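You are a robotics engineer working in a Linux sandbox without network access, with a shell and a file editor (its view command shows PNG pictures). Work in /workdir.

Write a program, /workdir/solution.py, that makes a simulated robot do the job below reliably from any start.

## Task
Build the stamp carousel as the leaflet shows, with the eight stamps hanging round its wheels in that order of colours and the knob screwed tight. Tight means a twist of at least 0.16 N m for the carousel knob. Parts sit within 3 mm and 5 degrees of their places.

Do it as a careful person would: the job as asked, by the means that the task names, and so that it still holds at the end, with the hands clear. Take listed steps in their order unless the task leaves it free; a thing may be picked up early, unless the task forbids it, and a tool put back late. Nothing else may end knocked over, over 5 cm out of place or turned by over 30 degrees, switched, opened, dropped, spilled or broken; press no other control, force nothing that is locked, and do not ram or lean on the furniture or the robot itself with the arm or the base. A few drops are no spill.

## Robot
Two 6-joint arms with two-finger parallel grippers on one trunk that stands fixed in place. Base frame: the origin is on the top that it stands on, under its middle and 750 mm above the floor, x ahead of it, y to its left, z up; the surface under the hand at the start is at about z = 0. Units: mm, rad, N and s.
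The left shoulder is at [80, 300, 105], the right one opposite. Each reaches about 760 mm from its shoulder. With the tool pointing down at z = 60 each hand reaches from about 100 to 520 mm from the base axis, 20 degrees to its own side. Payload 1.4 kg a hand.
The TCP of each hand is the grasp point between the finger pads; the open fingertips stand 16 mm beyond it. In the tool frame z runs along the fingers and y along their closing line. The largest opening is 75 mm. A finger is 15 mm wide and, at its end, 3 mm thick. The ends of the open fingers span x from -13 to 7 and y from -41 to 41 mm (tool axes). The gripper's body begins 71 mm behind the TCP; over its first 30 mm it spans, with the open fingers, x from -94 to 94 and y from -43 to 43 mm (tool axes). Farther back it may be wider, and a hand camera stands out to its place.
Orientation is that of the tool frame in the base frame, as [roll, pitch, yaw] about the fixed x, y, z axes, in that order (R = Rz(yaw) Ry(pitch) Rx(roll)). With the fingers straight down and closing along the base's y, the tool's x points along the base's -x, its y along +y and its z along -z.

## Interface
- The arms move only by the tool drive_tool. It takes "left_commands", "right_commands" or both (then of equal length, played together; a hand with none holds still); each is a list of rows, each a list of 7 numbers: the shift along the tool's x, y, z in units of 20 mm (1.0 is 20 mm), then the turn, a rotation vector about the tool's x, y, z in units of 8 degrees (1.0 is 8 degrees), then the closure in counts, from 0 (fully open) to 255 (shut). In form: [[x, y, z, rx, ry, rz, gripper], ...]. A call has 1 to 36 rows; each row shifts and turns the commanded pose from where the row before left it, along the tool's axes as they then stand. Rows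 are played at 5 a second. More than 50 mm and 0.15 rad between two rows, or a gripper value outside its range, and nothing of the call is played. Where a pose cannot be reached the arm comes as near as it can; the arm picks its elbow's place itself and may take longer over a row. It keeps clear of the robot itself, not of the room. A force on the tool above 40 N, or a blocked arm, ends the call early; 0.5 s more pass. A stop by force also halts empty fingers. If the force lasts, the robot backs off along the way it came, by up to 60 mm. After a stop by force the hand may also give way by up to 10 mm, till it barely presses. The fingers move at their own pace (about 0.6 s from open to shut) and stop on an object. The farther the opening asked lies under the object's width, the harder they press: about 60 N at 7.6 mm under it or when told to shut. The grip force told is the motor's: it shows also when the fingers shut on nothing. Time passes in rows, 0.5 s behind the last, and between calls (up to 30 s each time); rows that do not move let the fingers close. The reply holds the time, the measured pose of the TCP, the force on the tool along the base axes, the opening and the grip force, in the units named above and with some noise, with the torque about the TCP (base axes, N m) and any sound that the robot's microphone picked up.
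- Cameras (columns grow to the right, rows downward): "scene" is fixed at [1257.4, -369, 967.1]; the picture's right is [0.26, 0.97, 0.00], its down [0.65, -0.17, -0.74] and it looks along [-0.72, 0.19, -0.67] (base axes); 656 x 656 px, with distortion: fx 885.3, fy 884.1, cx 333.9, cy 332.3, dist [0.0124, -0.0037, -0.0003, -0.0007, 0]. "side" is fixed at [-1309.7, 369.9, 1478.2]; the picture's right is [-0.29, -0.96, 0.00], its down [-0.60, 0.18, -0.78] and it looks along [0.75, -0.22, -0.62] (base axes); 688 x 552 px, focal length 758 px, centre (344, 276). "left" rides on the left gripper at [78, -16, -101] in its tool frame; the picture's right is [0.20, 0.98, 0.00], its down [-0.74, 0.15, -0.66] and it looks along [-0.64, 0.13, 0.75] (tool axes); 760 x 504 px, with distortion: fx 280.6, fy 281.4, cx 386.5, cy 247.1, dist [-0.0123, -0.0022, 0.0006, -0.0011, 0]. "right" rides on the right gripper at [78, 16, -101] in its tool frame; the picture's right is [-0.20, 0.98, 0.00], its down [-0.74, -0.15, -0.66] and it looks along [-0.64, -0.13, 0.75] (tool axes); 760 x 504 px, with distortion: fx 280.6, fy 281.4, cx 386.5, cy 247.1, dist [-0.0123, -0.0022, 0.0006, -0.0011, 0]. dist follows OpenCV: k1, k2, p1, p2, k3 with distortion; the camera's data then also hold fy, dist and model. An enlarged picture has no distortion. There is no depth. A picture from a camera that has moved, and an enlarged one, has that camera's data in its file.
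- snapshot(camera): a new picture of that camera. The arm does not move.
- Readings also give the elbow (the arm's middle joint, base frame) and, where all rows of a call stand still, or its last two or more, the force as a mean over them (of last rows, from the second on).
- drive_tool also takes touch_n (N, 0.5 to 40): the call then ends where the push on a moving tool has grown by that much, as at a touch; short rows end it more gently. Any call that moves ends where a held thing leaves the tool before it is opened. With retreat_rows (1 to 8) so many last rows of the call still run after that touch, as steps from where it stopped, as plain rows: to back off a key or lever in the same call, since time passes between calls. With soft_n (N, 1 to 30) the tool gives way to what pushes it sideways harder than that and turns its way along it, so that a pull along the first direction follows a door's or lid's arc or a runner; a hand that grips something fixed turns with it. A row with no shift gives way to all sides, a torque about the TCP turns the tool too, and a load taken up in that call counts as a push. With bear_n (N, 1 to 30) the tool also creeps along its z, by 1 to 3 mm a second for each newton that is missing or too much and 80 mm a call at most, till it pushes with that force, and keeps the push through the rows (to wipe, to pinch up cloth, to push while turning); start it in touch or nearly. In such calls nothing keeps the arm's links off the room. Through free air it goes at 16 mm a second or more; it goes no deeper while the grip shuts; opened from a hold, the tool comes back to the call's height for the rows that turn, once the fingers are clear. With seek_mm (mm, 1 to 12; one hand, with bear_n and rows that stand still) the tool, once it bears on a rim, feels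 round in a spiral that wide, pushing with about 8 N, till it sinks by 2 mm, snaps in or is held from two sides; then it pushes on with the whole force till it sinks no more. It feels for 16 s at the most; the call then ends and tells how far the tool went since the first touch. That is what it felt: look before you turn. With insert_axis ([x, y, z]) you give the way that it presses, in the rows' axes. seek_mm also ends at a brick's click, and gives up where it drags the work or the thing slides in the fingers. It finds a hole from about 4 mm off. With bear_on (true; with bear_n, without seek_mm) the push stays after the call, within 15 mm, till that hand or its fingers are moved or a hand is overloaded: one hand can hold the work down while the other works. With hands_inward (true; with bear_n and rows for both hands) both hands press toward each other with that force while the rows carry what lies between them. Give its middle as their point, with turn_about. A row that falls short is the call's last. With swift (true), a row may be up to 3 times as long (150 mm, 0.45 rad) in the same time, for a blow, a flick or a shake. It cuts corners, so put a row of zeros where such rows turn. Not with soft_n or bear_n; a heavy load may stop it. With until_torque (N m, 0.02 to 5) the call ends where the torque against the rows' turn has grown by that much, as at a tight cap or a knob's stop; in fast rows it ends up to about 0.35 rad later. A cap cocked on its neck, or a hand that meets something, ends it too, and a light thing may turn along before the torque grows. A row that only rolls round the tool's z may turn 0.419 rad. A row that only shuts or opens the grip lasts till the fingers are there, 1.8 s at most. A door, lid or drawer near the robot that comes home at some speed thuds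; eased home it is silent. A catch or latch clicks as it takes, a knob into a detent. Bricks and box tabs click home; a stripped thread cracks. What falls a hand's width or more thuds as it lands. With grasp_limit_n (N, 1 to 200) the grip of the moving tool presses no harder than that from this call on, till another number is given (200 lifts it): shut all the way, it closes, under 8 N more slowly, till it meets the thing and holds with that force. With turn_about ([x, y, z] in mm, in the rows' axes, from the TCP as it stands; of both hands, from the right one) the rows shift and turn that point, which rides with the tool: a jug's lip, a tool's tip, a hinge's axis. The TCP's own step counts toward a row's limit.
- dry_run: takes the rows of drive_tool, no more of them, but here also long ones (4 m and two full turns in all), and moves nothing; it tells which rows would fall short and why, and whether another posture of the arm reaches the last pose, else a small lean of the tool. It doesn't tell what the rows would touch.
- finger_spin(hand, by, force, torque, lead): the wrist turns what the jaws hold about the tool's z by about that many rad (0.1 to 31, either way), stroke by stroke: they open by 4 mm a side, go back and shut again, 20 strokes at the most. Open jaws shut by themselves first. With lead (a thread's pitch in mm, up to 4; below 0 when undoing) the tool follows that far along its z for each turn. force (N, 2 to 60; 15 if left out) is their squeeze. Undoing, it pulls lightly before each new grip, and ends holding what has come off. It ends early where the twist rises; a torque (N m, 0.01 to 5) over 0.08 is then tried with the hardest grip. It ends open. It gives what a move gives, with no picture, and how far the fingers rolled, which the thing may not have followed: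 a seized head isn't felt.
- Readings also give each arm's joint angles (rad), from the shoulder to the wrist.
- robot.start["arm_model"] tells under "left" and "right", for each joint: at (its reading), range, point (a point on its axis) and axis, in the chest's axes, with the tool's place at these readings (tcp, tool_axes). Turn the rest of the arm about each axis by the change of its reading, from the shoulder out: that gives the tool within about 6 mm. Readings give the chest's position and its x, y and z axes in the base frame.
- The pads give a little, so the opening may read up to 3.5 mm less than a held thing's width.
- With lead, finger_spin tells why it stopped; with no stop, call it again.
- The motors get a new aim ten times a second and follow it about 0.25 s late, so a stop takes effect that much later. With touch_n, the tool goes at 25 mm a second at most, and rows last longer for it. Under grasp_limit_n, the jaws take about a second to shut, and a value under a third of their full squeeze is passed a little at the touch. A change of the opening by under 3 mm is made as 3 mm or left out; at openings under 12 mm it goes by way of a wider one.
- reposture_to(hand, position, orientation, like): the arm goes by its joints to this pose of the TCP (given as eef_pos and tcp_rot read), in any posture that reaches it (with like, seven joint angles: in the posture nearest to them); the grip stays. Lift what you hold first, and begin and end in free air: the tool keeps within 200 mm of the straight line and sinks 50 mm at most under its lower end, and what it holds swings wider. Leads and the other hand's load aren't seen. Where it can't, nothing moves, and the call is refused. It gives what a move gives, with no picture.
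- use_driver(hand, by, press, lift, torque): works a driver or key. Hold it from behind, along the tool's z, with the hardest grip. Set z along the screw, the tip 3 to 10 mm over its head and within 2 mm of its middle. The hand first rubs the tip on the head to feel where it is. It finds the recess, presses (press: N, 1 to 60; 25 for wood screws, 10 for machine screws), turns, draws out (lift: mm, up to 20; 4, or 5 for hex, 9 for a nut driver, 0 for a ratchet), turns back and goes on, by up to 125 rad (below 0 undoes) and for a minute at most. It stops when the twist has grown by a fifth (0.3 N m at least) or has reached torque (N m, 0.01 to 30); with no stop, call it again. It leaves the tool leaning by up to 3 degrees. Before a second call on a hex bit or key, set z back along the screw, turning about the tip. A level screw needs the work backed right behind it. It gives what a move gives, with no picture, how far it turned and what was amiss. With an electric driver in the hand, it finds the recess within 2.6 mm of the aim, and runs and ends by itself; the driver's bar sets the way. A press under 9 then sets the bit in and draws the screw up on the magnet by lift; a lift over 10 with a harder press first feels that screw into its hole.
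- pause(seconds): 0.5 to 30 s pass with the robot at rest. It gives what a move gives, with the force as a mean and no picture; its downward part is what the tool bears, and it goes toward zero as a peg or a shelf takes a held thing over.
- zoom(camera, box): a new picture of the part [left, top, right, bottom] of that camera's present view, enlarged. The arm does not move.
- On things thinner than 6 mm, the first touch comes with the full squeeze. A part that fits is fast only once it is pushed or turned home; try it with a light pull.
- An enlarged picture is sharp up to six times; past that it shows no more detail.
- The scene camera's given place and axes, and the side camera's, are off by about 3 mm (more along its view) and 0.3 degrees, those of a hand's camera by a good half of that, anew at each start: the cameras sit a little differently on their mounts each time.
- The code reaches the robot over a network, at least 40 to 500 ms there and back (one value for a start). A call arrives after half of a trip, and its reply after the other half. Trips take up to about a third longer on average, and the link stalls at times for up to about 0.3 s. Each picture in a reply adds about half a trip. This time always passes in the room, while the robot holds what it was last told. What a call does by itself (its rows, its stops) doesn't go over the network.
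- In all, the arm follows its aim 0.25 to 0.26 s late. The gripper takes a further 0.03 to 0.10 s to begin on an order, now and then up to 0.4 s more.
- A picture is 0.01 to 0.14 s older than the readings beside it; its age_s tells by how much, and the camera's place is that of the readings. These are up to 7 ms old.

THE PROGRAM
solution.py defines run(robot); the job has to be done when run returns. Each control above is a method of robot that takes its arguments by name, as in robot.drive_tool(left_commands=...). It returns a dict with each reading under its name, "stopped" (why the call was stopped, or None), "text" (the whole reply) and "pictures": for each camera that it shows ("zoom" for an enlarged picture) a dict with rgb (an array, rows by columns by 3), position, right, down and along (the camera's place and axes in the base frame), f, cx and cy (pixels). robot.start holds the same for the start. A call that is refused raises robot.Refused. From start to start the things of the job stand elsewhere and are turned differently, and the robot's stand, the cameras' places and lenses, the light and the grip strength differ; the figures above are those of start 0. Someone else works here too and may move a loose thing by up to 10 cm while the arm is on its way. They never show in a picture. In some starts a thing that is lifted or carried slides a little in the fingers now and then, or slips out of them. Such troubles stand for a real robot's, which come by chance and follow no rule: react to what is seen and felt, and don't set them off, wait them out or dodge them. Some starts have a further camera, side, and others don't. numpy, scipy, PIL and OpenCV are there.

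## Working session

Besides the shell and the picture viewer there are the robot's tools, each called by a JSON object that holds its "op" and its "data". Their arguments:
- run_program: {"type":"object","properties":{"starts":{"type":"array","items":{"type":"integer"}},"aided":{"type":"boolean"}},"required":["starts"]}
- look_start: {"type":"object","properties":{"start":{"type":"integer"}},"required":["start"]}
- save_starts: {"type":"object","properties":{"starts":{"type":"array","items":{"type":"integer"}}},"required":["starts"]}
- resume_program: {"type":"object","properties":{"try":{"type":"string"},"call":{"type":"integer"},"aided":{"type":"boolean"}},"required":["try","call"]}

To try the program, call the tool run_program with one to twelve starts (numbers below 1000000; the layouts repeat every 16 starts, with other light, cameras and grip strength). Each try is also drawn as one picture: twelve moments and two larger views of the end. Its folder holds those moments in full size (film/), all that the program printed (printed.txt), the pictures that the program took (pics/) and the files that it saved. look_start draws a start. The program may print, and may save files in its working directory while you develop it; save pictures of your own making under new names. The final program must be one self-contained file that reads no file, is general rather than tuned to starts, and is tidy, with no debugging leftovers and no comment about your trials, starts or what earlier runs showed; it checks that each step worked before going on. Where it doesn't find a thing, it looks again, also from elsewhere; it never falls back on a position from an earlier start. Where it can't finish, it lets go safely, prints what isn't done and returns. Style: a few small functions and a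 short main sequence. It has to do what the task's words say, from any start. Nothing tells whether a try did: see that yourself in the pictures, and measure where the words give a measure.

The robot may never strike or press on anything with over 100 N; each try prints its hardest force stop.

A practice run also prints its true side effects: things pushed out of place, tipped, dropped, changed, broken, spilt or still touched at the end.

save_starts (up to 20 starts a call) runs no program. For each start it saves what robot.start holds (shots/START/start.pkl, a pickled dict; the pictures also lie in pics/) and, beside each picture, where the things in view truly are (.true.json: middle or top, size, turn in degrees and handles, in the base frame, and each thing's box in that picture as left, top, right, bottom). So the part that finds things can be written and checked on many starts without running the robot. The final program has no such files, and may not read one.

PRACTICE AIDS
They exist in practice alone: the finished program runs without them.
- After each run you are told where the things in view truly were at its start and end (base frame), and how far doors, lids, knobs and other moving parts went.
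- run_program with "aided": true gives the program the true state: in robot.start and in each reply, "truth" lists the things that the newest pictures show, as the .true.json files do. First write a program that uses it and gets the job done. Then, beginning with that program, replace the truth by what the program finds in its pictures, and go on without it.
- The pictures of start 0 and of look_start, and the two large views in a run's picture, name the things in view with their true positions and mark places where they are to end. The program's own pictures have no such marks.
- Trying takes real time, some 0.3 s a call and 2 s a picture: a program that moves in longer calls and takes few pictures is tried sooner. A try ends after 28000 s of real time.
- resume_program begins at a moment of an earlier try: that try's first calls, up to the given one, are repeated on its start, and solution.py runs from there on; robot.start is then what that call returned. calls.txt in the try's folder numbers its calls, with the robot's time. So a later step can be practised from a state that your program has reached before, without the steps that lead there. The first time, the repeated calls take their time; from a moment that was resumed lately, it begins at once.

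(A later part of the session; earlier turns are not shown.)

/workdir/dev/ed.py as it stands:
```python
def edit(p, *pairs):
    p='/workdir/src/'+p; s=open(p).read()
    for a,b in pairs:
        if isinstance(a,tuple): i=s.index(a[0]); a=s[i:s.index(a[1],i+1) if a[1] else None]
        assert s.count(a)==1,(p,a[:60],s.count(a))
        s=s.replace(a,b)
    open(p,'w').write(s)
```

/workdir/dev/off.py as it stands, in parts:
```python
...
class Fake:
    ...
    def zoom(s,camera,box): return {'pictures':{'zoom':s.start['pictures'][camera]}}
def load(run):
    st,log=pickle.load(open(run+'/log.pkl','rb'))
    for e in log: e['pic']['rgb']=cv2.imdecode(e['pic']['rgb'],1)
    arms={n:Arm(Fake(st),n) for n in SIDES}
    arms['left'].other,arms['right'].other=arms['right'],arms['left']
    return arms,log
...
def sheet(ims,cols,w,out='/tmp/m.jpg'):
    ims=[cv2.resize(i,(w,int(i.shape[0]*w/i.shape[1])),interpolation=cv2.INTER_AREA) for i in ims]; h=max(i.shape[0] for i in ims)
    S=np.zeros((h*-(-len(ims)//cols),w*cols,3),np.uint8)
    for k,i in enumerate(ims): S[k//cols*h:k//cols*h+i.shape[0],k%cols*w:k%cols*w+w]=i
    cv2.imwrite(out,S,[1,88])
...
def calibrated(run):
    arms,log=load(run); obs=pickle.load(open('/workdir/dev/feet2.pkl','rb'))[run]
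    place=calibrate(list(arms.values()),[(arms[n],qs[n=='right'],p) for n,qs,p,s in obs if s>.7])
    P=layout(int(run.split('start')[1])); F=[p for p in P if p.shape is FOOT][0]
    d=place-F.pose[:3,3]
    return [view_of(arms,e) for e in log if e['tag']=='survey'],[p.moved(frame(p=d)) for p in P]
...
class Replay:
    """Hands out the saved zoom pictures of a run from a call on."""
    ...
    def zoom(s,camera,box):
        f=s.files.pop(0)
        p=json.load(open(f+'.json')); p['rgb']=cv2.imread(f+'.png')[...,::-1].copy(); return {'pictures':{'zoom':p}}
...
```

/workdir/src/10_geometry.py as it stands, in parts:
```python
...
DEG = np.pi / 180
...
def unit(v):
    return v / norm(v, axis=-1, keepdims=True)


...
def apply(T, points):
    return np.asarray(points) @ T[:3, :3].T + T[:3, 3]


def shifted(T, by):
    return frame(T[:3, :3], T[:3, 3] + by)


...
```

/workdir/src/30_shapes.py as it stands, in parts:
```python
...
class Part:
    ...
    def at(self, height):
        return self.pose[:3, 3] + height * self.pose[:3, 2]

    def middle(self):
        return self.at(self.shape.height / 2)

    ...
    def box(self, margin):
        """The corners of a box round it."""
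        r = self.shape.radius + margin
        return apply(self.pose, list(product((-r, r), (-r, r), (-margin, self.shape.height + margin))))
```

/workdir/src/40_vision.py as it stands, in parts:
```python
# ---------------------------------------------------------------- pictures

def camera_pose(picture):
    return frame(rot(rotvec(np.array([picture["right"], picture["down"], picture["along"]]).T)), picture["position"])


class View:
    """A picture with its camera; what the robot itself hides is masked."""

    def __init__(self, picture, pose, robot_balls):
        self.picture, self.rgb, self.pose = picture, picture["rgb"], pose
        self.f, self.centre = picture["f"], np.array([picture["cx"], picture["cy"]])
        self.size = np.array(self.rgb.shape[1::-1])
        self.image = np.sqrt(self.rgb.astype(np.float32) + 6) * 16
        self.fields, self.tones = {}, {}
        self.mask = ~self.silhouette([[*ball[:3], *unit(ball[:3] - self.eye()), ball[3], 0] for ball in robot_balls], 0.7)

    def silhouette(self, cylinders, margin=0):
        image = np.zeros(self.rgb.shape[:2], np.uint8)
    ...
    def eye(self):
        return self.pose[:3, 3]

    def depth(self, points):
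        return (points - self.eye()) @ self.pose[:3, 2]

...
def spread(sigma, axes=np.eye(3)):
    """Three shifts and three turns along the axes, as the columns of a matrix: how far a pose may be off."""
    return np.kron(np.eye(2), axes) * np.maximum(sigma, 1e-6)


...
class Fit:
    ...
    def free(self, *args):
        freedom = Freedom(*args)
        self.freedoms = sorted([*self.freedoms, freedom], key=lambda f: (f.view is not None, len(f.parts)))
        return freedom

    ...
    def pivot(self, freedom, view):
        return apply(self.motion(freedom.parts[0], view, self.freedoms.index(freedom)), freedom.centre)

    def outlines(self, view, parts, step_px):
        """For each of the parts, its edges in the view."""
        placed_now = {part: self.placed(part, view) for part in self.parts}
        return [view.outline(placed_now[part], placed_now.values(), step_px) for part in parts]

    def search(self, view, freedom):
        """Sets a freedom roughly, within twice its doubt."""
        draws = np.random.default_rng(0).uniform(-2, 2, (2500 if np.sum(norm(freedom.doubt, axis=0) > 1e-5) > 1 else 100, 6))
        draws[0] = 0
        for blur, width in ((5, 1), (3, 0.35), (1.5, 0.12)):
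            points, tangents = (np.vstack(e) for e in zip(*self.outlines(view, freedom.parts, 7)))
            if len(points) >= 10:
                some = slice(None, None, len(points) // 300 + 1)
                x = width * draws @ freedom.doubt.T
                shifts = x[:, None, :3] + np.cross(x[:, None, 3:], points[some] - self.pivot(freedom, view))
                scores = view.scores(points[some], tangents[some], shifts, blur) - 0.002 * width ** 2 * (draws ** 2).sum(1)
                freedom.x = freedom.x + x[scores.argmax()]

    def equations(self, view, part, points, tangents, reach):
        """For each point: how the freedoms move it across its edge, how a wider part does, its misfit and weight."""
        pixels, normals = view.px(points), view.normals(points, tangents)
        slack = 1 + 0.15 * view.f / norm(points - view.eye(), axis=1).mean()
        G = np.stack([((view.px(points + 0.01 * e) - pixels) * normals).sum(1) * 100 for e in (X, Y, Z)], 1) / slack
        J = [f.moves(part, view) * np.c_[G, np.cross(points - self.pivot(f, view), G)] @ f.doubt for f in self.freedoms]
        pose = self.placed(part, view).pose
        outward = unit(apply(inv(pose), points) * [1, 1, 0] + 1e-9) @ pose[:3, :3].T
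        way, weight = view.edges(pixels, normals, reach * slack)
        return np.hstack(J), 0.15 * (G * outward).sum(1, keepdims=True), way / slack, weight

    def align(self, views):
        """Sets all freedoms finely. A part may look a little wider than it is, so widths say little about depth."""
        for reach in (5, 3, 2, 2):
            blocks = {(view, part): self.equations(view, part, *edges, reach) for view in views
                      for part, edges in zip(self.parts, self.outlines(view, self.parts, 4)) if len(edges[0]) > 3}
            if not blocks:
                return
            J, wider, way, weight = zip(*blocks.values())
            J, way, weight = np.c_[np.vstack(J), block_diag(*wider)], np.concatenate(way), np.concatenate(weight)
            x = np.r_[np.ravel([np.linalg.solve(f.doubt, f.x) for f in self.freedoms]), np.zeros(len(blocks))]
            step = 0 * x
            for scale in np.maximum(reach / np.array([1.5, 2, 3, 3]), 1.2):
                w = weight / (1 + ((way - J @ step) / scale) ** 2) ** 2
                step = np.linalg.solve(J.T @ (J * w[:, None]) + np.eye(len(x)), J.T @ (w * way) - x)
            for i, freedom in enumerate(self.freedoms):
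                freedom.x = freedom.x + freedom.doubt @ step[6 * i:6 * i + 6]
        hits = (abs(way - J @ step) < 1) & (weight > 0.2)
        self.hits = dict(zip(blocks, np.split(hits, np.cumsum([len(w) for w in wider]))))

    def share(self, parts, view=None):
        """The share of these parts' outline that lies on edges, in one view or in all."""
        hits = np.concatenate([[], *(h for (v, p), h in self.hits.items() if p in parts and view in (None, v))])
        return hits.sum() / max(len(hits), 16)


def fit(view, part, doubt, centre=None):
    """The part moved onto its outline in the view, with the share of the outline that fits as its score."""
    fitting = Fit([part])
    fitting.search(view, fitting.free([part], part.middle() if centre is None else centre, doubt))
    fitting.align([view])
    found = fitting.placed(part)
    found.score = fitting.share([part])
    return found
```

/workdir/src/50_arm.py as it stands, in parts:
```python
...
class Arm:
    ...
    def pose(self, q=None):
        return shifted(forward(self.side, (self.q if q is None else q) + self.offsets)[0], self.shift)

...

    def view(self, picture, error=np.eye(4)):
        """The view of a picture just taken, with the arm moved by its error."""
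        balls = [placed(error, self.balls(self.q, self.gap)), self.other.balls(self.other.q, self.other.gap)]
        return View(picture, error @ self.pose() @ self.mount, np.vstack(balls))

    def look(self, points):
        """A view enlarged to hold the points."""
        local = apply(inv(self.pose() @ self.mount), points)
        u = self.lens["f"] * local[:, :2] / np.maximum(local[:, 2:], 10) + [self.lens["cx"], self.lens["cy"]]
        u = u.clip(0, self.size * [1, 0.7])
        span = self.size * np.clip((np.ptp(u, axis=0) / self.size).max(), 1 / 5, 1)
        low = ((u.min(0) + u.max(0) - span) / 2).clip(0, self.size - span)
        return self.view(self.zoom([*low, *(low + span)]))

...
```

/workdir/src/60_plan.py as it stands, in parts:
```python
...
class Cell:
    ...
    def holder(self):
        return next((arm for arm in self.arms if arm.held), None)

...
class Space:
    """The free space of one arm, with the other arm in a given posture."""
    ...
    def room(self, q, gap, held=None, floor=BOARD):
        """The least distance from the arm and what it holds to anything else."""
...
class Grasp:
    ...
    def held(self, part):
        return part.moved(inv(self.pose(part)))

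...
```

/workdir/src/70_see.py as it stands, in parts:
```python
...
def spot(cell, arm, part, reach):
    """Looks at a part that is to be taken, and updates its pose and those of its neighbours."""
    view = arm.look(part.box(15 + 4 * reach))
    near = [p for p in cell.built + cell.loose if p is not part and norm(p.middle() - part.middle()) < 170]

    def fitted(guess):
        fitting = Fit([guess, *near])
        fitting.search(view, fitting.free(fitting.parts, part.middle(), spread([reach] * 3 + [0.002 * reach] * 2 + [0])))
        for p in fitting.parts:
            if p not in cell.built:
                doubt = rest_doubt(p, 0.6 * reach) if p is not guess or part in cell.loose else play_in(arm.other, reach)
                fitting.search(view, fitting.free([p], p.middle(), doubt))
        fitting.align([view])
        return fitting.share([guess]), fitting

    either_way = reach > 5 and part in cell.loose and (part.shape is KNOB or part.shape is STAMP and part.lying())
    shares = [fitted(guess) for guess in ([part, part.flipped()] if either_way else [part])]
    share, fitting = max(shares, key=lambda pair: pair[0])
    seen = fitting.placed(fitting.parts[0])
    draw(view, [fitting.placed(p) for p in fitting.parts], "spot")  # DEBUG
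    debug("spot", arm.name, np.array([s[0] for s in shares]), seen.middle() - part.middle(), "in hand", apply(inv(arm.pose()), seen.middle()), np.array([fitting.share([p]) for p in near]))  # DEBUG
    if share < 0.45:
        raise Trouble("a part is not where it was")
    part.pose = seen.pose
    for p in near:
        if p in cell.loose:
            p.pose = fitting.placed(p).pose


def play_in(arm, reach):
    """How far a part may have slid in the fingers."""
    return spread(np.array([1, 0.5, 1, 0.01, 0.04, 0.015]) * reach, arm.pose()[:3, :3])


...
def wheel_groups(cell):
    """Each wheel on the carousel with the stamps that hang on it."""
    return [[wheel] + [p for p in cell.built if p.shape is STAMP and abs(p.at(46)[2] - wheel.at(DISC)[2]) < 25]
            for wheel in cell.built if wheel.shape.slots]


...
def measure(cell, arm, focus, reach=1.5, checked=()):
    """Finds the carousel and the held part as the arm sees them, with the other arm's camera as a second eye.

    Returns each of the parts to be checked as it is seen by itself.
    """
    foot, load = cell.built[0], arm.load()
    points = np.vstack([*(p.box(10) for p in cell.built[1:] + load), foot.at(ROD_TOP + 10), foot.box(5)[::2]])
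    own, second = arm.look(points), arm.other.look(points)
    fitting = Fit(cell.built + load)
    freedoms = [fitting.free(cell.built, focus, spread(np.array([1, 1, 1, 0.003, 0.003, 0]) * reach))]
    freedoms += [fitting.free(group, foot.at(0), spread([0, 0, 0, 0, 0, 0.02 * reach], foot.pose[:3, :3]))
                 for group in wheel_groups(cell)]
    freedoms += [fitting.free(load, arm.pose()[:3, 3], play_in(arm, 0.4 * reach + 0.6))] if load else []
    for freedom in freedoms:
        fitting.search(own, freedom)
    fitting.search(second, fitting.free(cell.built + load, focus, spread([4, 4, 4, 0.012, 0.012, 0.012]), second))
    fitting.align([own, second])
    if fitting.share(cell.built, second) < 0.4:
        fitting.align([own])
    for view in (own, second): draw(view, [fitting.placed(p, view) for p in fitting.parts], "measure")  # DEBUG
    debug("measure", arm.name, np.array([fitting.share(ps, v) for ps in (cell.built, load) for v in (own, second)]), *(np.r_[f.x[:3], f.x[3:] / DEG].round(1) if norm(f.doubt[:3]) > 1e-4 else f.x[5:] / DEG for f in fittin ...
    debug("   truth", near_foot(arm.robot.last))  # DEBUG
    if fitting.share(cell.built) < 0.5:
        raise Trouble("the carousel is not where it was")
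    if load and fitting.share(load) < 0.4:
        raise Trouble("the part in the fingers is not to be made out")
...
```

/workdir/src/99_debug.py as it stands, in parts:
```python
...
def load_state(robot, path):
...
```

View /tmp/m.jpg

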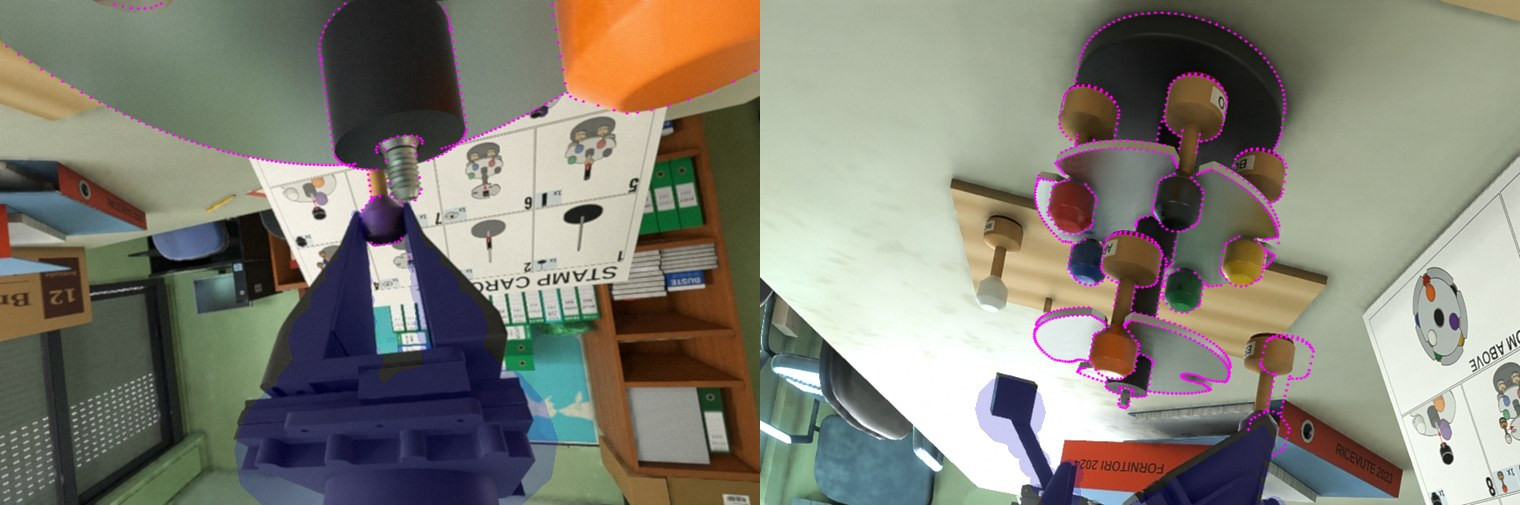

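```bash
cd /workdir/dev && cat > /tmp/e2.py <<'EOF'
import sys; sys.path.insert(0,'/workdir/dev')
from ed import edit
edit('40_vision.py',
 ('''    """A picture with its camera; what the robot itself hides is masked."""

    def __init__(self, picture, pose, robot_balls):
''','''    """A picture with its camera. It is masked where the hand shows, and the other arm if that is nearer than depth."""

    def __init__(self, picture, pose, own_balls, other_balls, depth):
'''),
 ('''        self.mask = ~self.silhouette([[*ball[:3], *unit(ball[:3] - self.eye()), ball[3], 0] for ball in robot_balls], 0.7)
''','''        balls = np.vstack([own_balls, other_balls[self.depth(other_balls[:, :3]) < depth]])
        self.mask = ~self.silhouette([[*ball[:3], *unit(ball[:3] - self.eye()), ball[3], 0] for ball in balls], 0.7)
'''),
 ('''        """For each point: how the freedoms move it across its edge, how a wider part does, its misfit and weight."""''',
  '''        """For each point: how the freedoms move it across its edge, how the part's own flaws do, its misfit and weight."""'''),
 ('''        return np.hstack(J), 0.15 * (G * outward).sum(1, keepdims=True), way / slack, weight''',
  '''        return np.hstack(J), np.c_[0.15 * (G * outward).sum(1), FLAW * G], way / slack, weight'''),
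 ('''A part may look a little wider than it is, so widths say little about depth."""''', '''Each part may look a little wider than it is and a little shifted."""'''),
 ("J, wider, way, weight = zip", "J, flaws, way, weight = zip"),
 ("block_diag(*wider)]", "block_diag(*flaws)]"),
 ("np.zeros(len(blocks))]", "np.zeros(4 * len(blocks))]"),
 ("w = weight / (1 + ((way - J @ step) / scale) ** 2) ** 2", "w = TRUST * weight / (1 + ((way - J @ step) / scale) ** 2) ** 2"),
 ("for w in wider]", "for w in flaws]"),
 ("# ---------------------------------------------------------------- pictures\n", "# ---------------------------------------------------------------- pictures\n\nFLAW, TRUST = 0.2, 0.2\n\n"),
)
edit('50_arm.py',
 (('    def view(self, picture, error', '    def look(self, points)'), '''    def view(self, picture, depth=np.inf):
        """The view of a picture just taken."""
        balls = [arm.balls(arm.q, arm.gap) for arm in (self, self.other)]
        return View(picture, self.pose() @ self.mount, *balls, depth)

'''),
 ('''    def look(self, points):
        """A view enlarged to hold the points."""''', '''    def look(self, points, depth=np.inf):
        """A view enlarged to hold the points; the other arm is masked as far as that depth behind their middle."""'''),
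 ("return self.view(self.zoom([*low, *(low + span)]))", "return self.view(self.zoom([*low, *(low + span)]), local[:, 2].mean() + depth)"))
edit('70_see.py', ("view = arm.look(part.box(15 + 4 * reach))", "view = arm.look(part.box(15 + 4 * reach), 5)"))
EOF
python3 /tmp/e2.py; cat > t1.py <<'EOF'
from off import *
import off
def dbg(*a,**k):
    if 'truth' not in a[0]: print(*[round(float(x), 2) if isinstance(x, (float, np.floating)) else x for x in a])
ims=[]
_d=draw
def dr(v,parts,name=None,**k): ims.append(_d(v,parts))
off.debug=dbg; off.draw=dr
for off.FLAW,off.TRUST in ((0.001,1),(0.2,1),(0.001,.2),(0.2,.2),(0.3,.1),(0.2,.05)):
  print(off.FLAW,off.TRUST)
  for run,tag,call in (('0','trouble0',627),('0','trouble2',727),('6','trouble0',650)):
    run='../runs/035_start'+run
    r=Replay(run,call); c=load_state(r,f'{run}/state_{tag}.pkl')
    a=c.holder()
    try:
        measure(c,a,c.slots[a.held.name].at(0,46)[:3,3],4)
        print('    rel',a.load()[0].middle()-c.built[0].at(0)@np.eye(3), apply(inv(c.built[0].pose),a.load()[0].middle()))
    except Trouble as t: print(t)
sheet(ims[-6:],2,760)
EOF
timeout 500 python3 t1.py; grep -B1 "TROUBLE" ../runs/035_start{0,6}/debug.txt | grep -o "start.\|carousel\[[^ ]* [^ ]* [^ ]*\|received\[[^ ]* [^ ]* [^ ]*\|export\[[^ ]* [^ ]* [^ ]*" | tr '\n' ' '
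```

```text
0.001 1
measure right [0.92 0.81 0.77 0.24] [-0.8 -1.7 -2.2  9.2 -7.   0.2] [0.83] [0.6] [-0.4 -4.1  2.6  0.7  0.1  0. ] [ 0.2  2.5 -5.4  0.5 -0.1 -0.9]
    rel [ 34.07  88.13 152.16] [ 33.85  89.94 151.15]
measure right [0.9  0.82 0.78 0.15] [ 2.5  3.  -1.2  3.8 -3.  -0. ] [0.09] [0.04] [ 1.3 -1.3  4.9  0.6 -0.5 -0. ] [-1.8  4.5 -4.5  0.6 -0.1 -0.8]
the part in the fingers is not to be made out
measure right [0.88 0.85 0.92 0.2 ] [ 3.   1.9 -1.6  2.7 -4.1 -0. ] [-0.23] [-0.28] [-2.1 -3.5  1.9  0.3  0.   0. ] [ 1.9  1.2 -7.6  0.8  0.4  0.1]
the part in the fingers is not to be made out
0.2 1
measure right [0.93 0.85 0.77 0.23] [-0.4 -1.1 -2.2  9.  -6.8  0.2] [0.87] [0.77] [-0.4 -4.   2.6  0.7  0.1  0. ] [ 1.2  1.4 -6.1  0.5 -0.1 -0.8]
    rel [ 34.43  88.48 152.19] [ 34.18  90.33 151.16]
measure right [0.91 0.85 0.82 0.13] [ 2.5  2.8 -1.4  4.7 -3.6 -0.1] [0.1] [0.19] [ 1.3 -1.3  4.8  0.6 -0.4  0. ] [-0.4  3.  -5.4  0.5 -0.2 -0.8]
the part in the fingers is not to be made out
measure right [0.88 0.86 0.92 0.18] [ 3.2  2.  -1.6  2.9 -4.3 -0. ] [0.21] [0.13] [-2.  -3.4  1.8  0.3  0.   0. ] [ 2.3  0.7 -7.7  0.8  0.4 -0.3]
the part in the fingers is not to be made out
0.001 0.2
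measure right [0.91 0.8  0.75 0.17] [-0.1 -0.6 -1.2  5.4 -4.   0.1] [0.69] [0.32] [-0.4 -4.   2.6  0.6  0.1  0. ] [ 0.1  2.5 -5.4  0.5 -0.1 -0.5]
the part in the fingers is not to be made out
measure right [0.9  0.77 0.81 0.13] [ 1.5  1.6 -1.2  4.9 -3.5 -0.1] [-0.01] [-0.23] [ 1.3 -1.3  4.8  0.6 -0.4  0. ] [-1.8  4.3 -4.6  0.6 -0.2 -0.5]
the part in the fingers is not to be made out
measure right [0.87 0.83 0.92 0.19] [ 0.7  0.5 -1.1  2.5 -3.5  0. ] [0.17] [0.04] [-1.9 -3.3  1.7  0.3  0.1  0. ] [ 1.9  0.8 -7.4  0.8  0.3 -0.2]
the part in the fingers is not to be made out
0.2 0.2
measure right [0.92 0.84 0.72 0.23] [-0.1 -0.7 -1.3  6.2 -4.6  0.1] [0.7] [0.37] [-0.4 -4.   2.5  0.6  0.1  0. ] [ 0.8  1.6 -5.9  0.5 -0.2 -0.5]
the part in the fingers is not to be made out
measure right [0.9  0.83 0.86 0.14] [ 0.6  0.5 -1.3  5.6 -4.1 -0. ] [-0.02] [-0.18] [ 1.4 -1.3  4.8  0.6 -0.4  0. ] [-0.7  3.1 -5.3  0.5 -0.3 -0.5]
the part in the fingers is not to be made out
measure right [0.89 0.85 0.88 0.17] [ 0.7  0.5 -1.1  2.5 -3.5  0. ] [0.19] [0.02] [-1.9 -3.3  1.7  0.3  0.1  0. ] [ 2.1  0.5 -7.5  0.8  0.3 -0.2]
the part in the fingers is not to be made out
0.3 0.1
measure right [0.92 0.84 0.74 0.38] [ 0.  -0.3 -0.5  2.8 -2.   0. ] [0.63] [0.24] [-0.4 -4.   2.5  0.6  0.1  0. ] [ 0.6  1.7 -5.8  0.5 -0.2 -0.4]
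    rel [ 32.17  86.11 152.31] [ 31.89  87.72 151.45]
measure right [0.9  0.83 0.82 0.24] [ 0.2  0.  -0.6  2.7 -2.  -0. ] [-0.06] [-0.3] [ 1.4 -1.2  4.7  0.5 -0.4  0. ] [-0.8  3.  -5.2  0.6 -0.3 -0.4]
the part in the fingers is not to be made out
measure right [0.9  0.85 0.92 0.26] [-0.1  0.  -0.6  1.5 -1.8 -0. ] [0.22] [-0.01] [-1.8 -3.1  1.6  0.2  0.1  0. ] [ 1.9  0.5 -7.3  0.8  0.3 -0.2]
the part in the fingers is not to be made out
0.2 0.05
measure right [0.93 0.82 0.8  0.31] [ 0.1 -0.1 -0.2  1.2 -0.9  0. ] [0.54] [0.07] [-0.4 -4.   2.5  0.6  0.1  0. ] [ 0.1  2.2 -5.5  0.5 -0.2 -0.2]
    rel [ 31.52  85.43 152.31] [ 31.27  86.95 151.49]
measure right [0.9  0.82 0.82 0.34] [ 0.1 -0.  -0.2  0.7 -0.5 -0. ] [-0.09] [-0.46] [ 1.5 -1.2  4.7  0.5 -0.3  0. ] [-1.2  3.4 -5.   0.6 -0.3 -0.3]
    rel [ 29.48  82.75 149.16] [ 28.79  84.17 148.49]
measure right [0.86 0.83 0.93 0.54] [-0.4 -0.1  0.  -0.4  0.7  0. ] [0.14] [-0.13] [-1.6 -3.1  1.5  0.2  0.1  0. ] [ 1.4  0.7 -7.1  0.7  0.2 -0.2]
    rel [ 77.84  39.3  151.13] [ 77.62  39.96 151.07]
start0 carousel[353, -38, 91]t0y-147 received[384, 47, 152]t3y15 start0 start0 carousel[353, -38, 91]t0y-147 received[378, 50, 150]t3y16 start0 start0 carousel[353, -38, 91]t0y-147 received[382, 44, 148]t3y14 start0 start0 carousel[353, -38, 91]t0y-147 received[376, 48, 150]t3y15 start0 start6 carousel[351, -51, 91]t0y-57 export[427, -12, 151]t2y-22 start6 start6 carousel[351, -51, 91]t0y-57 export[403, -25, 152]t7y-22 start6 start6 carousel[367, -56, 91]t0y-61 start6 start6 carousel[367, -56, 91]t0y-61 start6 
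```

```bash
cd /workdir/dev && cat > /tmp/e3.py <<'EOF'
import sys; sys.path.insert(0,'/workdir/dev')
from ed import edit
edit('40_vision.py',
 (('    def search(self, view, freedom):','    def equations('), '''    def search(self, freedom, *views):
        """Sets a freedom roughly, within twice its doubt."""
        draws = np.random.default_rng(0).uniform(-2, 2, (2500 if np.sum(norm(freedom.doubt, axis=0) > 1e-5) > 1 else 100, 6))
        draws[0] = 0
        for blur, width in ((5, 1), (3, 0.35), (1.5, 0.12)):
            x, scores, count = width * draws @ freedom.doubt.T, 0, 0
            for view in views:
                points, tangents = (np.vstack(e) for e in zip(*self.outlines(view, freedom.parts, 7)))
                if len(points) >= 10:
                    some = slice(None, None, len(points) // 300 + 1)
                    shifts = x[:, None, :3] + np.cross(x[:, None, 3:], points[some] - self.pivot(freedom, view))
                    scores += len(points) * view.scores(points[some], tangents[some], shifts, blur)
                    count += len(points)
            freedom.x = freedom.x + x[np.argmax(scores / max(count, 1) - 0.002 * width ** 2 * (draws ** 2).sum(1))]

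'''),
 ("fitting.search(view, fitting.free([part], part.middle() if centre is None else centre, doubt))", "fitting.search(fitting.free([part], part.middle() if centre is None else centre, doubt), view)"))
edit('70_see.py',
 ("fitting.search(view, fitting.free(fitting.parts, part.middle(), spread([reach] * 3 + [0.002 * reach] * 2 + [0])))", "fitting.search(fitting.free(fitting.parts, part.middle(), spread([reach] * 3 + [0.002 * reach] * 2 + [0])), view)"),
 ("fitting.search(view, fitting.free([p], p.middle(), doubt))", "fitting.search(fitting.free([p], p.middle(), doubt), view)"),
 (("    freedoms = [fitting.free(cell.built, focus", "    fitting.align([own, second])\n    if fitting.share(cell.built, second)"),
'''    fitting.search(fitting.free(cell.built, focus, spread(np.array([1, 1, 1, 0.003, 0.003, 0]) * reach)), own)
    fitting.search(fitting.free(cell.built + load, focus, spread([4, 4, 4, 0.012, 0.012, 0.012]), second), second)
    for group in wheel_groups(cell):
        fitting.search(fitting.free(group, foot.at(0), spread([0, 0, 0, 0, 0, 0.02 * reach], foot.pose[:3, :3])), own, second)
    if load:
        fitting.search(fitting.free(load, arm.pose()[:3, 3], play_in(arm, 0.4 * reach + 0.6)), own, second)
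'''))
EOF
python3 /tmp/e3.py; sed -i 's/in ((0.001,1),(0.2,1),(0.001,.2),(0.2,.2),(0.3,.1),(0.2,.05))/in ((0.001,1),(0.2,.05),(0.2,.2))/' t1.py; timeout 500 python3 t1.py
```

```text
0.001 1
measure right [0.91 0.82 0.86 0.82] [-0.5 -0.6  0.3 -1.3  0.6  0.1] [0.84] [0.68] [-0.4 -4.1  2.6  0.7  0.1  0. ] [-0.1  2.8 -5.2  0.5 -0.1 -0.9]
    rel [ 30.16  83.41 152.36] [ 29.88  85.19 151.43]
measure right [0.9  0.83 0.85 0.81] [-0.5 -0.4  0.  -1.4  0.5  0.2] [0.1] [0.07] [ 1.3 -1.3  4.9  0.6 -0.4 -0. ] [-2.   4.7 -4.4  0.7 -0.1 -0.8]
    rel [ 28.19  81.17 149.09] [ 27.75  82.79 148.28]
measure right [0.9  0.85 1.   0.78] [-1.2 -0.   0.1 -1.4  0.6  0.5] [0.61] [0.55] [-2.  -3.4  1.8  0.3  0.1  0. ] [ 2.2  0.6 -7.5  0.8  0.3 -0.7]
    rel [ 77.6   39.17 150.86] [ 77.31  39.95 150.8 ]
0.2 0.05
measure right [0.93 0.82 0.85 0.8 ] [-0.1 -0.1  0.3 -1.2  0.6  0. ] [0.53] [0.08] [-0.3 -4.   2.5  0.6  0.1  0. ] [ 0.1  2.2 -5.5  0.5 -0.2 -0.2]
    rel [ 30.47  84.02 152.5 ] [ 30.2   85.55 151.7 ]
measure right [0.89 0.81 0.83 0.78] [ 0.   0.   0.1 -1.2  0.7  0. ] [-0.07] [-0.47] [ 1.5 -1.2  4.7  0.5 -0.3  0. ] [-1.3  3.4 -5.   0.6 -0.3 -0.3]
    rel [ 28.79  81.79 149.23] [ 28.1   83.25 148.56]
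measure right [0.85 0.83 0.96 0.81] [-0.6 -0.2  0.1 -0.9  1.2  0. ] [0.1] [-0.15] [-1.5 -3.   1.5  0.3  0.1  0. ] [ 1.4  0.7 -7.1  0.7  0.2 -0.1]
    rel [ 77.31  38.95 151.11] [ 77.13  39.64 151.02]
0.2 0.2
measure right [0.92 0.84 0.86 0.82] [-0.1 -0.1  0.3 -1.3  0.7  0. ] [0.71] [0.42] [-0.4 -4.   2.5  0.6  0.1  0. ] [ 0.8  1.7 -5.8  0.5 -0.2 -0.5]
    rel [ 30.54  83.91 152.45] [ 30.23  85.58 151.58]
measure right [0.91 0.83 0.83 0.8 ] [ 0.   0.1  0.1 -1.2  0.7  0. ] [-0.01] [-0.17] [ 1.4 -1.2  4.8  0.6 -0.4  0. ] [-0.8  3.1 -5.2  0.5 -0.3 -0.5]
    rel [ 28.72  81.73 149.16] [ 28.14  83.27 148.42]
measure right [0.92 0.84 1.   0.79] [-0.7 -0.1  0.2 -1.1  1.2  0.2] [0.37] [0.2] [-1.8 -3.2  1.6  0.3  0.1  0. ] [ 2.1  0.3 -7.5  0.8  0.3 -0.4]
    rel [ 77.58  39.14 151.02] [ 77.31  39.82 150.99]
```

View /tmp/m.jpg

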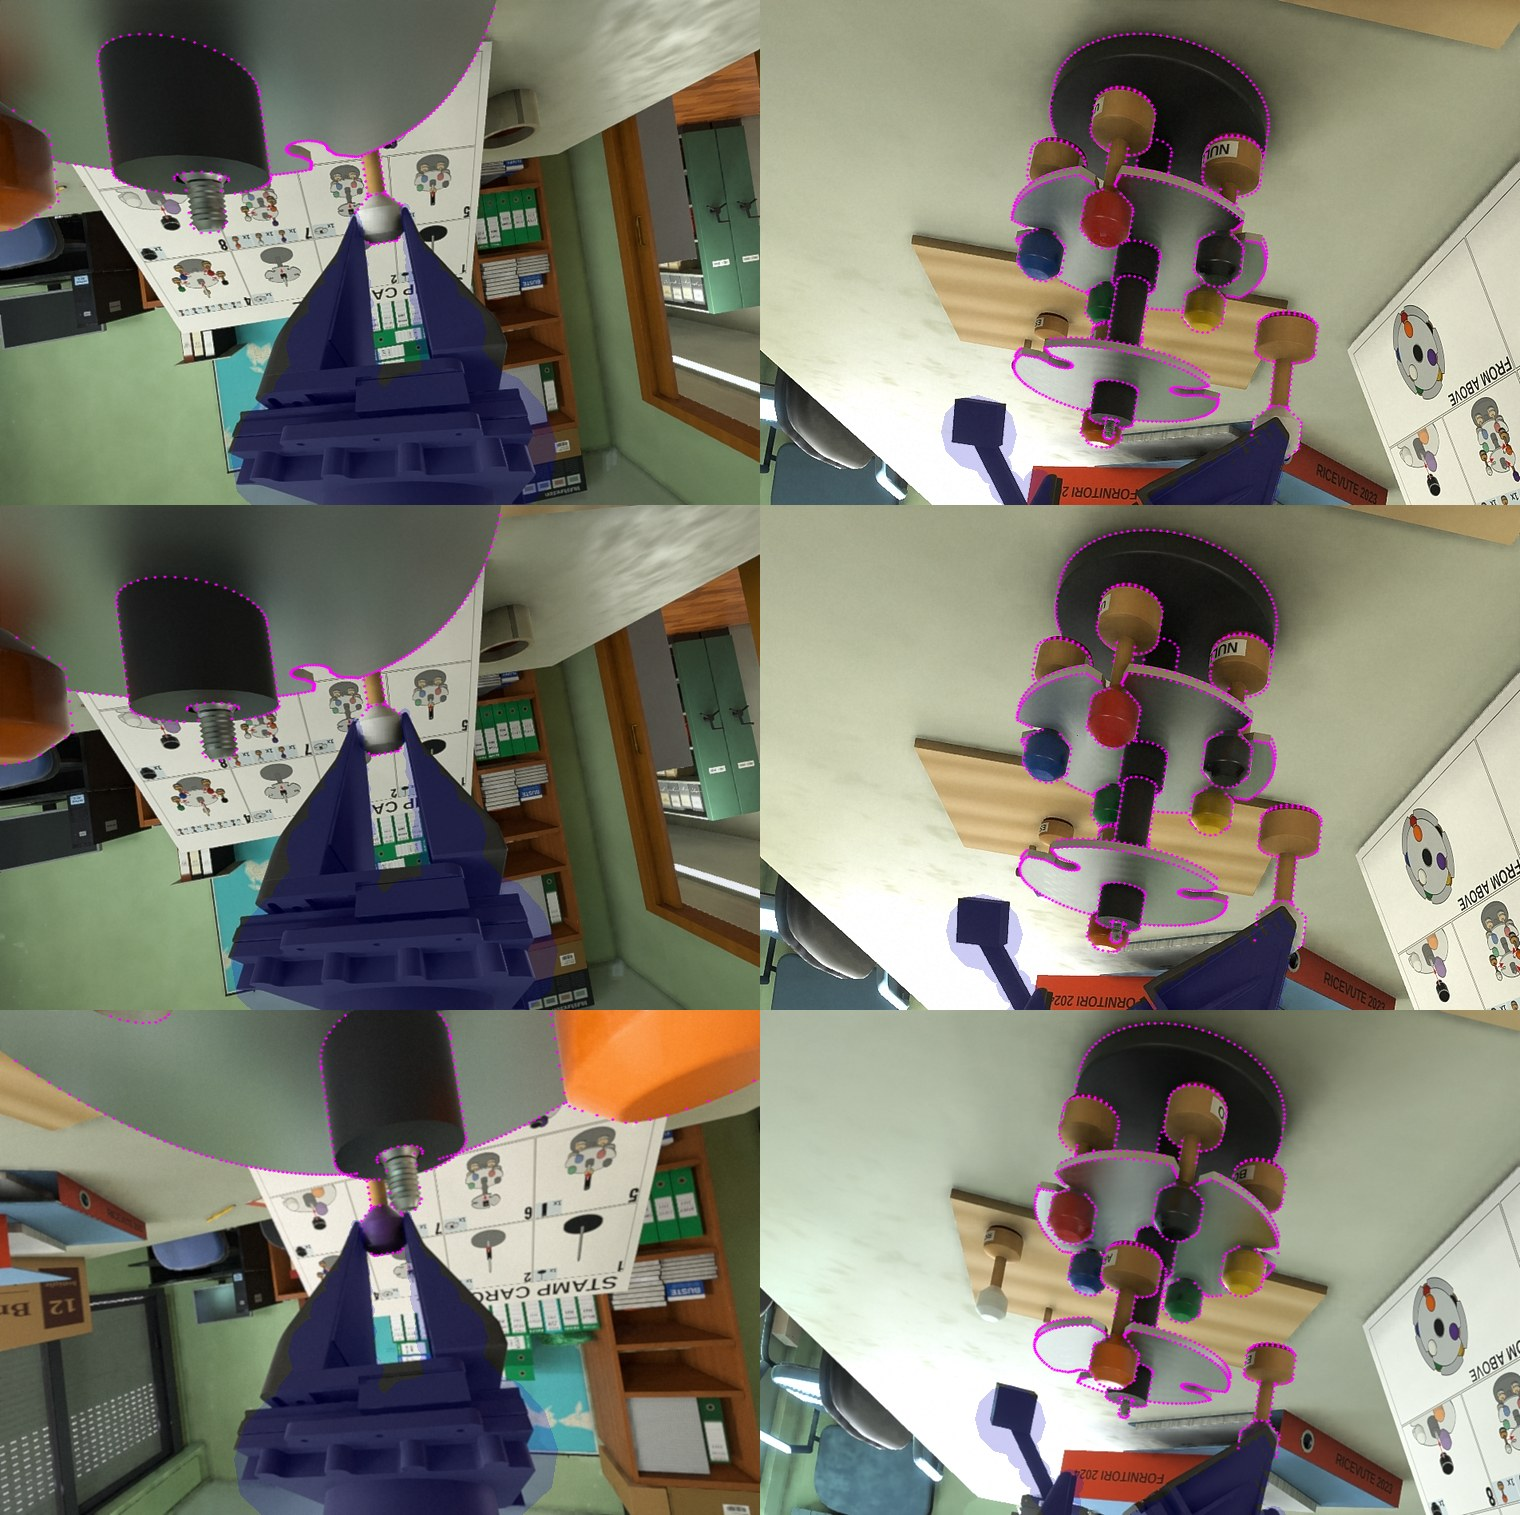

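```bash
cd /workdir && python3 - <<'EOF'
import sys; sys.path.insert(0,'/workdir/dev')
from ed import edit
edit('40_vision.py',
 ("FLAW, TRUST = 0.2, 0.2\n", "TRUST = 0.3         # neighbouring edge points err alike, so each counts for less than one\n"),
 ("how the part's own flaws do", "how a wider part does"),
 ("np.c_[0.15 * (G * outward).sum(1), FLAW * G]", "0.15 * (G * outward).sum(1, keepdims=True)"),
 ("Each part may look a little wider than it is and a little shifted.", "A part may look a little wider than it is, so widths say little about depth."),
 ("J, flaws, way, weight = zip", "J, wider, way, weight = zip"), ("block_diag(*flaws)]","block_diag(*wider)]"), ("np.zeros(4 * len(blocks))]","np.zeros(len(blocks))]"), ("for w in flaws]","for w in wider]"))
EOF
sed -n '/trouble0/,/trouble2/p' runs/035_start6/debug.txt | sed 's/spacer.*filed/../' | cut -c1-170; echo; grep -B12 -A6 "TROUBLE" runs/035_start2/debug.txt | grep -v "truth" | cut -c1-170
```

```text
=== state trouble0 call 651 time 872.3 904.3 real 1286
route right 2 29.48
route left 1 93.68
carousel [0 4 0] 0.82
measure right [0.82 0.85 0.82 0.83] [ 0.3  0.1  0.1 -0.2  0.7  0. ] [-3.57] [-3.57] [-1.  -6.1 -2.9 -0.1  0.7 -0. ] [ 1.4  1.3 -2.9  1.2 -0.3 -0.5]
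   truth carousel[351, -51, 91]t0y-57 ..[318, -31, 142]t2y-38
route left 1 93.68
route right 1 85.13
load right 0.82 [0.1  0.01 0.08] [ 0.07 -0.72 -0.25]
route right 2 29.51
measure right [0.92 0.85 0.94 0.26] [ 3.1  2.2 -1.7  3.3 -4.2 -0.1] [-0.67] [-0.72] [-0.  -3.   2.3  0.4 -0.1  0. ] [ 0.5  2.5 -8.4  0.8  0.5  0.1]
   truth carousel[351, -51, 91]t0y-57 ..[318, -31, 142]t2y-38 export[426, -11, 153]t2y-21
before the slot [55.54  0.61  9.08]
  crept 5 10 [-0.92  1.25  0.76]
measure right [0.92 0.82 0.91 0.23] [ 0.2  0.6  0.2  0.4 -0.4  0.1] [0.39] [0.37] [-0.6  0.5 -0.3 -0.1  0.2  0. ] [ 1.4  1.9 -8.   0.9  0.3 -0.3]
   truth carousel[351, -51, 91]t0y-57 ..[318, -31, 142]t2y-38 export[403, -25, 152]t7y-22
TROUBLE the part in the fingers is not to be made out 676
=== state trouble1 call 676 time 919.3 937.3 real 1338
route right 2 10.23
route left 1 93.68
carousel [12  4  0] 0.48
measure right [0.58 0.55 0.36 0.1 ] [ 2.2  4.7 -8.   7.9 -5.1 -0.6] [4.2] [-1.99] [ 3.  -7.8 -4.4 -0.3  0.8  0. ] [ 1.4  2.5 -3.9  1.2 -0.2  0.2]
   truth carousel[367, -56, 91]t0y-61 ..[328, -49, 142]t5y107
TROUBLE the part in the fingers is not to be made out 683
=== state trouble2 call 683 time 945.9 943.7 real 1369

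before the slot [28.62 -0.35  9.12]
  crept 2 7 [-0.37 -0.03  0.23]
  crept 2 2 [ 0.53  0.56 -0.11]
  crept 3 3 [ 0.23 -0.2  -0.75]
measure right [0.92 0.79 0.95 0.66] [ 0.1  0.1 -0.3 -0.2 -0.3  0.1] [0.05] [-0.8  0.8  0.7  0.  -0.1 -0. ] [ 3.9  0.1 -7.   0.1  0.5 -0.2]
in the slot 0.84 -0.6 6.83 [ 0.1  -0.34 -0.29]
  crept 2 2 [-0.01  0.28 -0.66]
measure right [0.95 0.83 0.   0.  ] [0.02] [ 0.3 -0.2  0.   0.1  0.1  0. ] [ 1.5  2.  -6.   0.1  0.7 -0.4]
   CHECK green 0.91 0.8 [ 0.26 -0.09 -0.01] [ 0.18 -0.    0.02]
route right 1 4.61
TROUBLE no free way for the arm 422
=== state trouble0 call 422 time 457.3 574.1 real 865
route right 1 6.94
route left 1 86.07
carousel [-4  4  0] 0.93
measure right [0.87 0.79 0.   0.  ] [2.55] [ 5.7 -3.6 -5.6 -0.2  0.5  0. ] [ 2.2  0.1 -0.8  0.2 -0.  -0.4]
```

```bash
cd /workdir/dev && cat > t2.py <<'EOF'
from off import *
run,tag=sys.argv[1:3]
c=load_state(None,f'{run}/state_{tag}.pkl'); a=c.arms[1]
print(a.aim/DEG,a.perch/DEG,a.pose()[:3,3],a.pose()[:3,2],a.pose()[:3,0],c.built[0].at(0))
s=Space(c,a)
for q in np.linspace(a.aim,a.perch,30): print(round(s.room(q,34),1),s.why,end=' | ')
EOF
python3 t2.py ../runs/035_start2 trouble0; cd ..; grep -h "^route" runs/035_*/debug.txt | awk '$4<22' | sort -k4 -n | head -20 | tr '\n' ';'; sed -n '/^plan large/,/state 03/p' runs/035_start6/debug.txt | grep -v "truth\|crept\|^measure" | cut -c1-150;  sed -n '/^plan knob/,/state 14/p' runs/035_start2/debug.txt | grep -v "truth\|crept\|^measure" | cut -c1-150
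```

```text
[38.09 31.29 56.59 78.11 13.56 47.83] [ 38.87 -42.   102.    76.     0.     0.  ] [402.93 -43.17 152.35] [ 0.32 -0.06 -0.95] [-0.93  0.14 -0.32] [368.49 -48.21   2.06]
15.5 1 | 16.6 1 | 16.2 1 | 10.1 1 | 3.2 1 | 2.8 1 | 11.8 1 | 22.9 1 | 34.0 1 | 44.9 1 | 55.9 1 | 66.9 1 | 77.8 1 | 88.6 1 | 99.3 1 | 100.9 1 | 99.9 1 | 98.5 1 | 96.8 1 | 94.8 1 | 92.4 1 | 89.8 1 | 86.8 1 | 83.5 1 | 80.3 1 | 77.2 1 | 74.2 1 | 71.4 1 | 68.7 1 | 66.2 1 | route right 1 4.61;route right 1 6.94;route right 2 10.23;route left 2 21.29;plan large wheel 13.77 left (17, 24, (0, 0, 8)) 35.0
route left 1 51.86
spot left [0.98] [ 0.44  0.63 -2.47] in hand [ 1.7   0.76 94.15] [0.83 0.84 0.  ]
spot left [0.96] [ 0.71  1.45 -0.11] in hand [ 3.09  0.79 44.48] [0.78 0.82 0.  ]
spot left [0.91] [-0.17 -0.64  0.04] in hand [ 4.05 -1.47 12.97] [0.76 0.82 0.  ]
gripped left 22.0 24 23.8 off [ 0.54 -0.95  0.32]
load left 0.92 [-0.14 -0.73 -0.35] [-0.08 -0.02 -0.12]
route left 2 43.0
over the rod [-9.84  0.2  14.29] [ 1.17 -1.79]
over the rod [0.43 1.35 1.89] [ 1.71 -1.62]
over the rod [1.15 0.37 3.2 ] [ 1.47 -1.33]
over the rod [0.92 0.94 2.31] [ 1.35 -1.34]
over the rod [ 1.62 -0.05  5.12] [ 1.24 -1.08]
over the rod [0.66 1.3  2.68] [ 1.62 -1.52]
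over the rod [1.26 1.22 2.29] [ 1.46 -1.52]
over the rod [0.47 1.15 3.42] [ 1.5  -1.41]
over the rod [-0.41  1.04  3.32] [ 1.44 -1.56]
over the rod [ 1.14 -0.89  5.82] [ 1.24 -1.28]
over the rod [-0.38  0.56  0.86] [ 1.38 -1.65]
over the rod [-0.18  0.26 -8.83] [ 1.57 -1.81]
   CHECK large wheel 0.97 0.94 [ 0.06 -0.01 -0.08] [-0.07  0.02 -0.04]
route left 1 82.61
=== state 03 call 228 time 337.7 221.5 real 494
plan knob 39.24 right (16, 28, (0, 0, 8)) 45.0
route right 1 75.36
spot right [0.96 0.5 ] [ 3.42 -1.16 -0.55] in hand [-0.32 -2.63 98.35] []
spot right [0.95] [ 0.12  0.52 -0.63] in hand [ 2.32  1.2  44.44] []
spot right [0.86] [-0.02 -0.22  0.41] in hand [ 3.12 -0.77 10.68] []
gripped right 26.9 28 20.1 off [-0.64  0.09 -0.62]
load right 0.83 [-2.05 -1.57  4.66] [0.04 2.91 0.6 ]
route right 2 40.53
over the thread [-1.87 -0.59 27.43] [-3.27 -1.24] [0.4, 0.2, 0.3]
over the thread [-2.05  0.98  5.15] [0.6  0.45] [0.1, 0.3, -0.1]
over the thread [-0.33 -0.2   1.71] [0.42 0.37] [0.0, 0.8, 0.0]
over the thread [-0.24 -0.87 -1.31] [ 0.14 -0.14] [0.7, -0.1, 1.2]
over the thread [ 2.09  1.26 -1.55] [-0.78 -0.91] [-0.9, -1.4, 0.0]
over the thread [ 0.6   1.44 -1.44] [-0.85 -0.6 ] [0.0, 0.1, -0.3]
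over the thread [-0.17  0.2  -1.24] [-1.   -0.77] [-0.5, -1.7, 1.0]
over the thread [-2.07  2.65  2.5 ] [0.69 0.68] [-1.5, -0.4, -1.2]
over the thread [-1.32  0.57  1.86] [0.67 0.42] [0.1, -0.1, -0.1]
over the thread [-1.78 -3.14 -0.52] [1.33 0.72] [0.5, 0.5, 1.7]
over the thread [-0.25  0.56 -1.16] [-0.19 -0.29] [-0.8, -1.2, 0.7]
over the thread [ 0.6   0.68 -1.27] [-0.66 -0.47] [-0.7, -1.6, 0.7]
over the thread [ 0.92 -0.21 -3.62] [ 0.73 -0.29] [-0.1, -0.9, -1.5]
   CHECK knob 0.93 0.92 [ 0.12 -0.02 -0.14] [0.08 1.03 0.  ]
route right 1 49.78
=== state 14 call 927 time 1100.7 1313.9 real 1957
```

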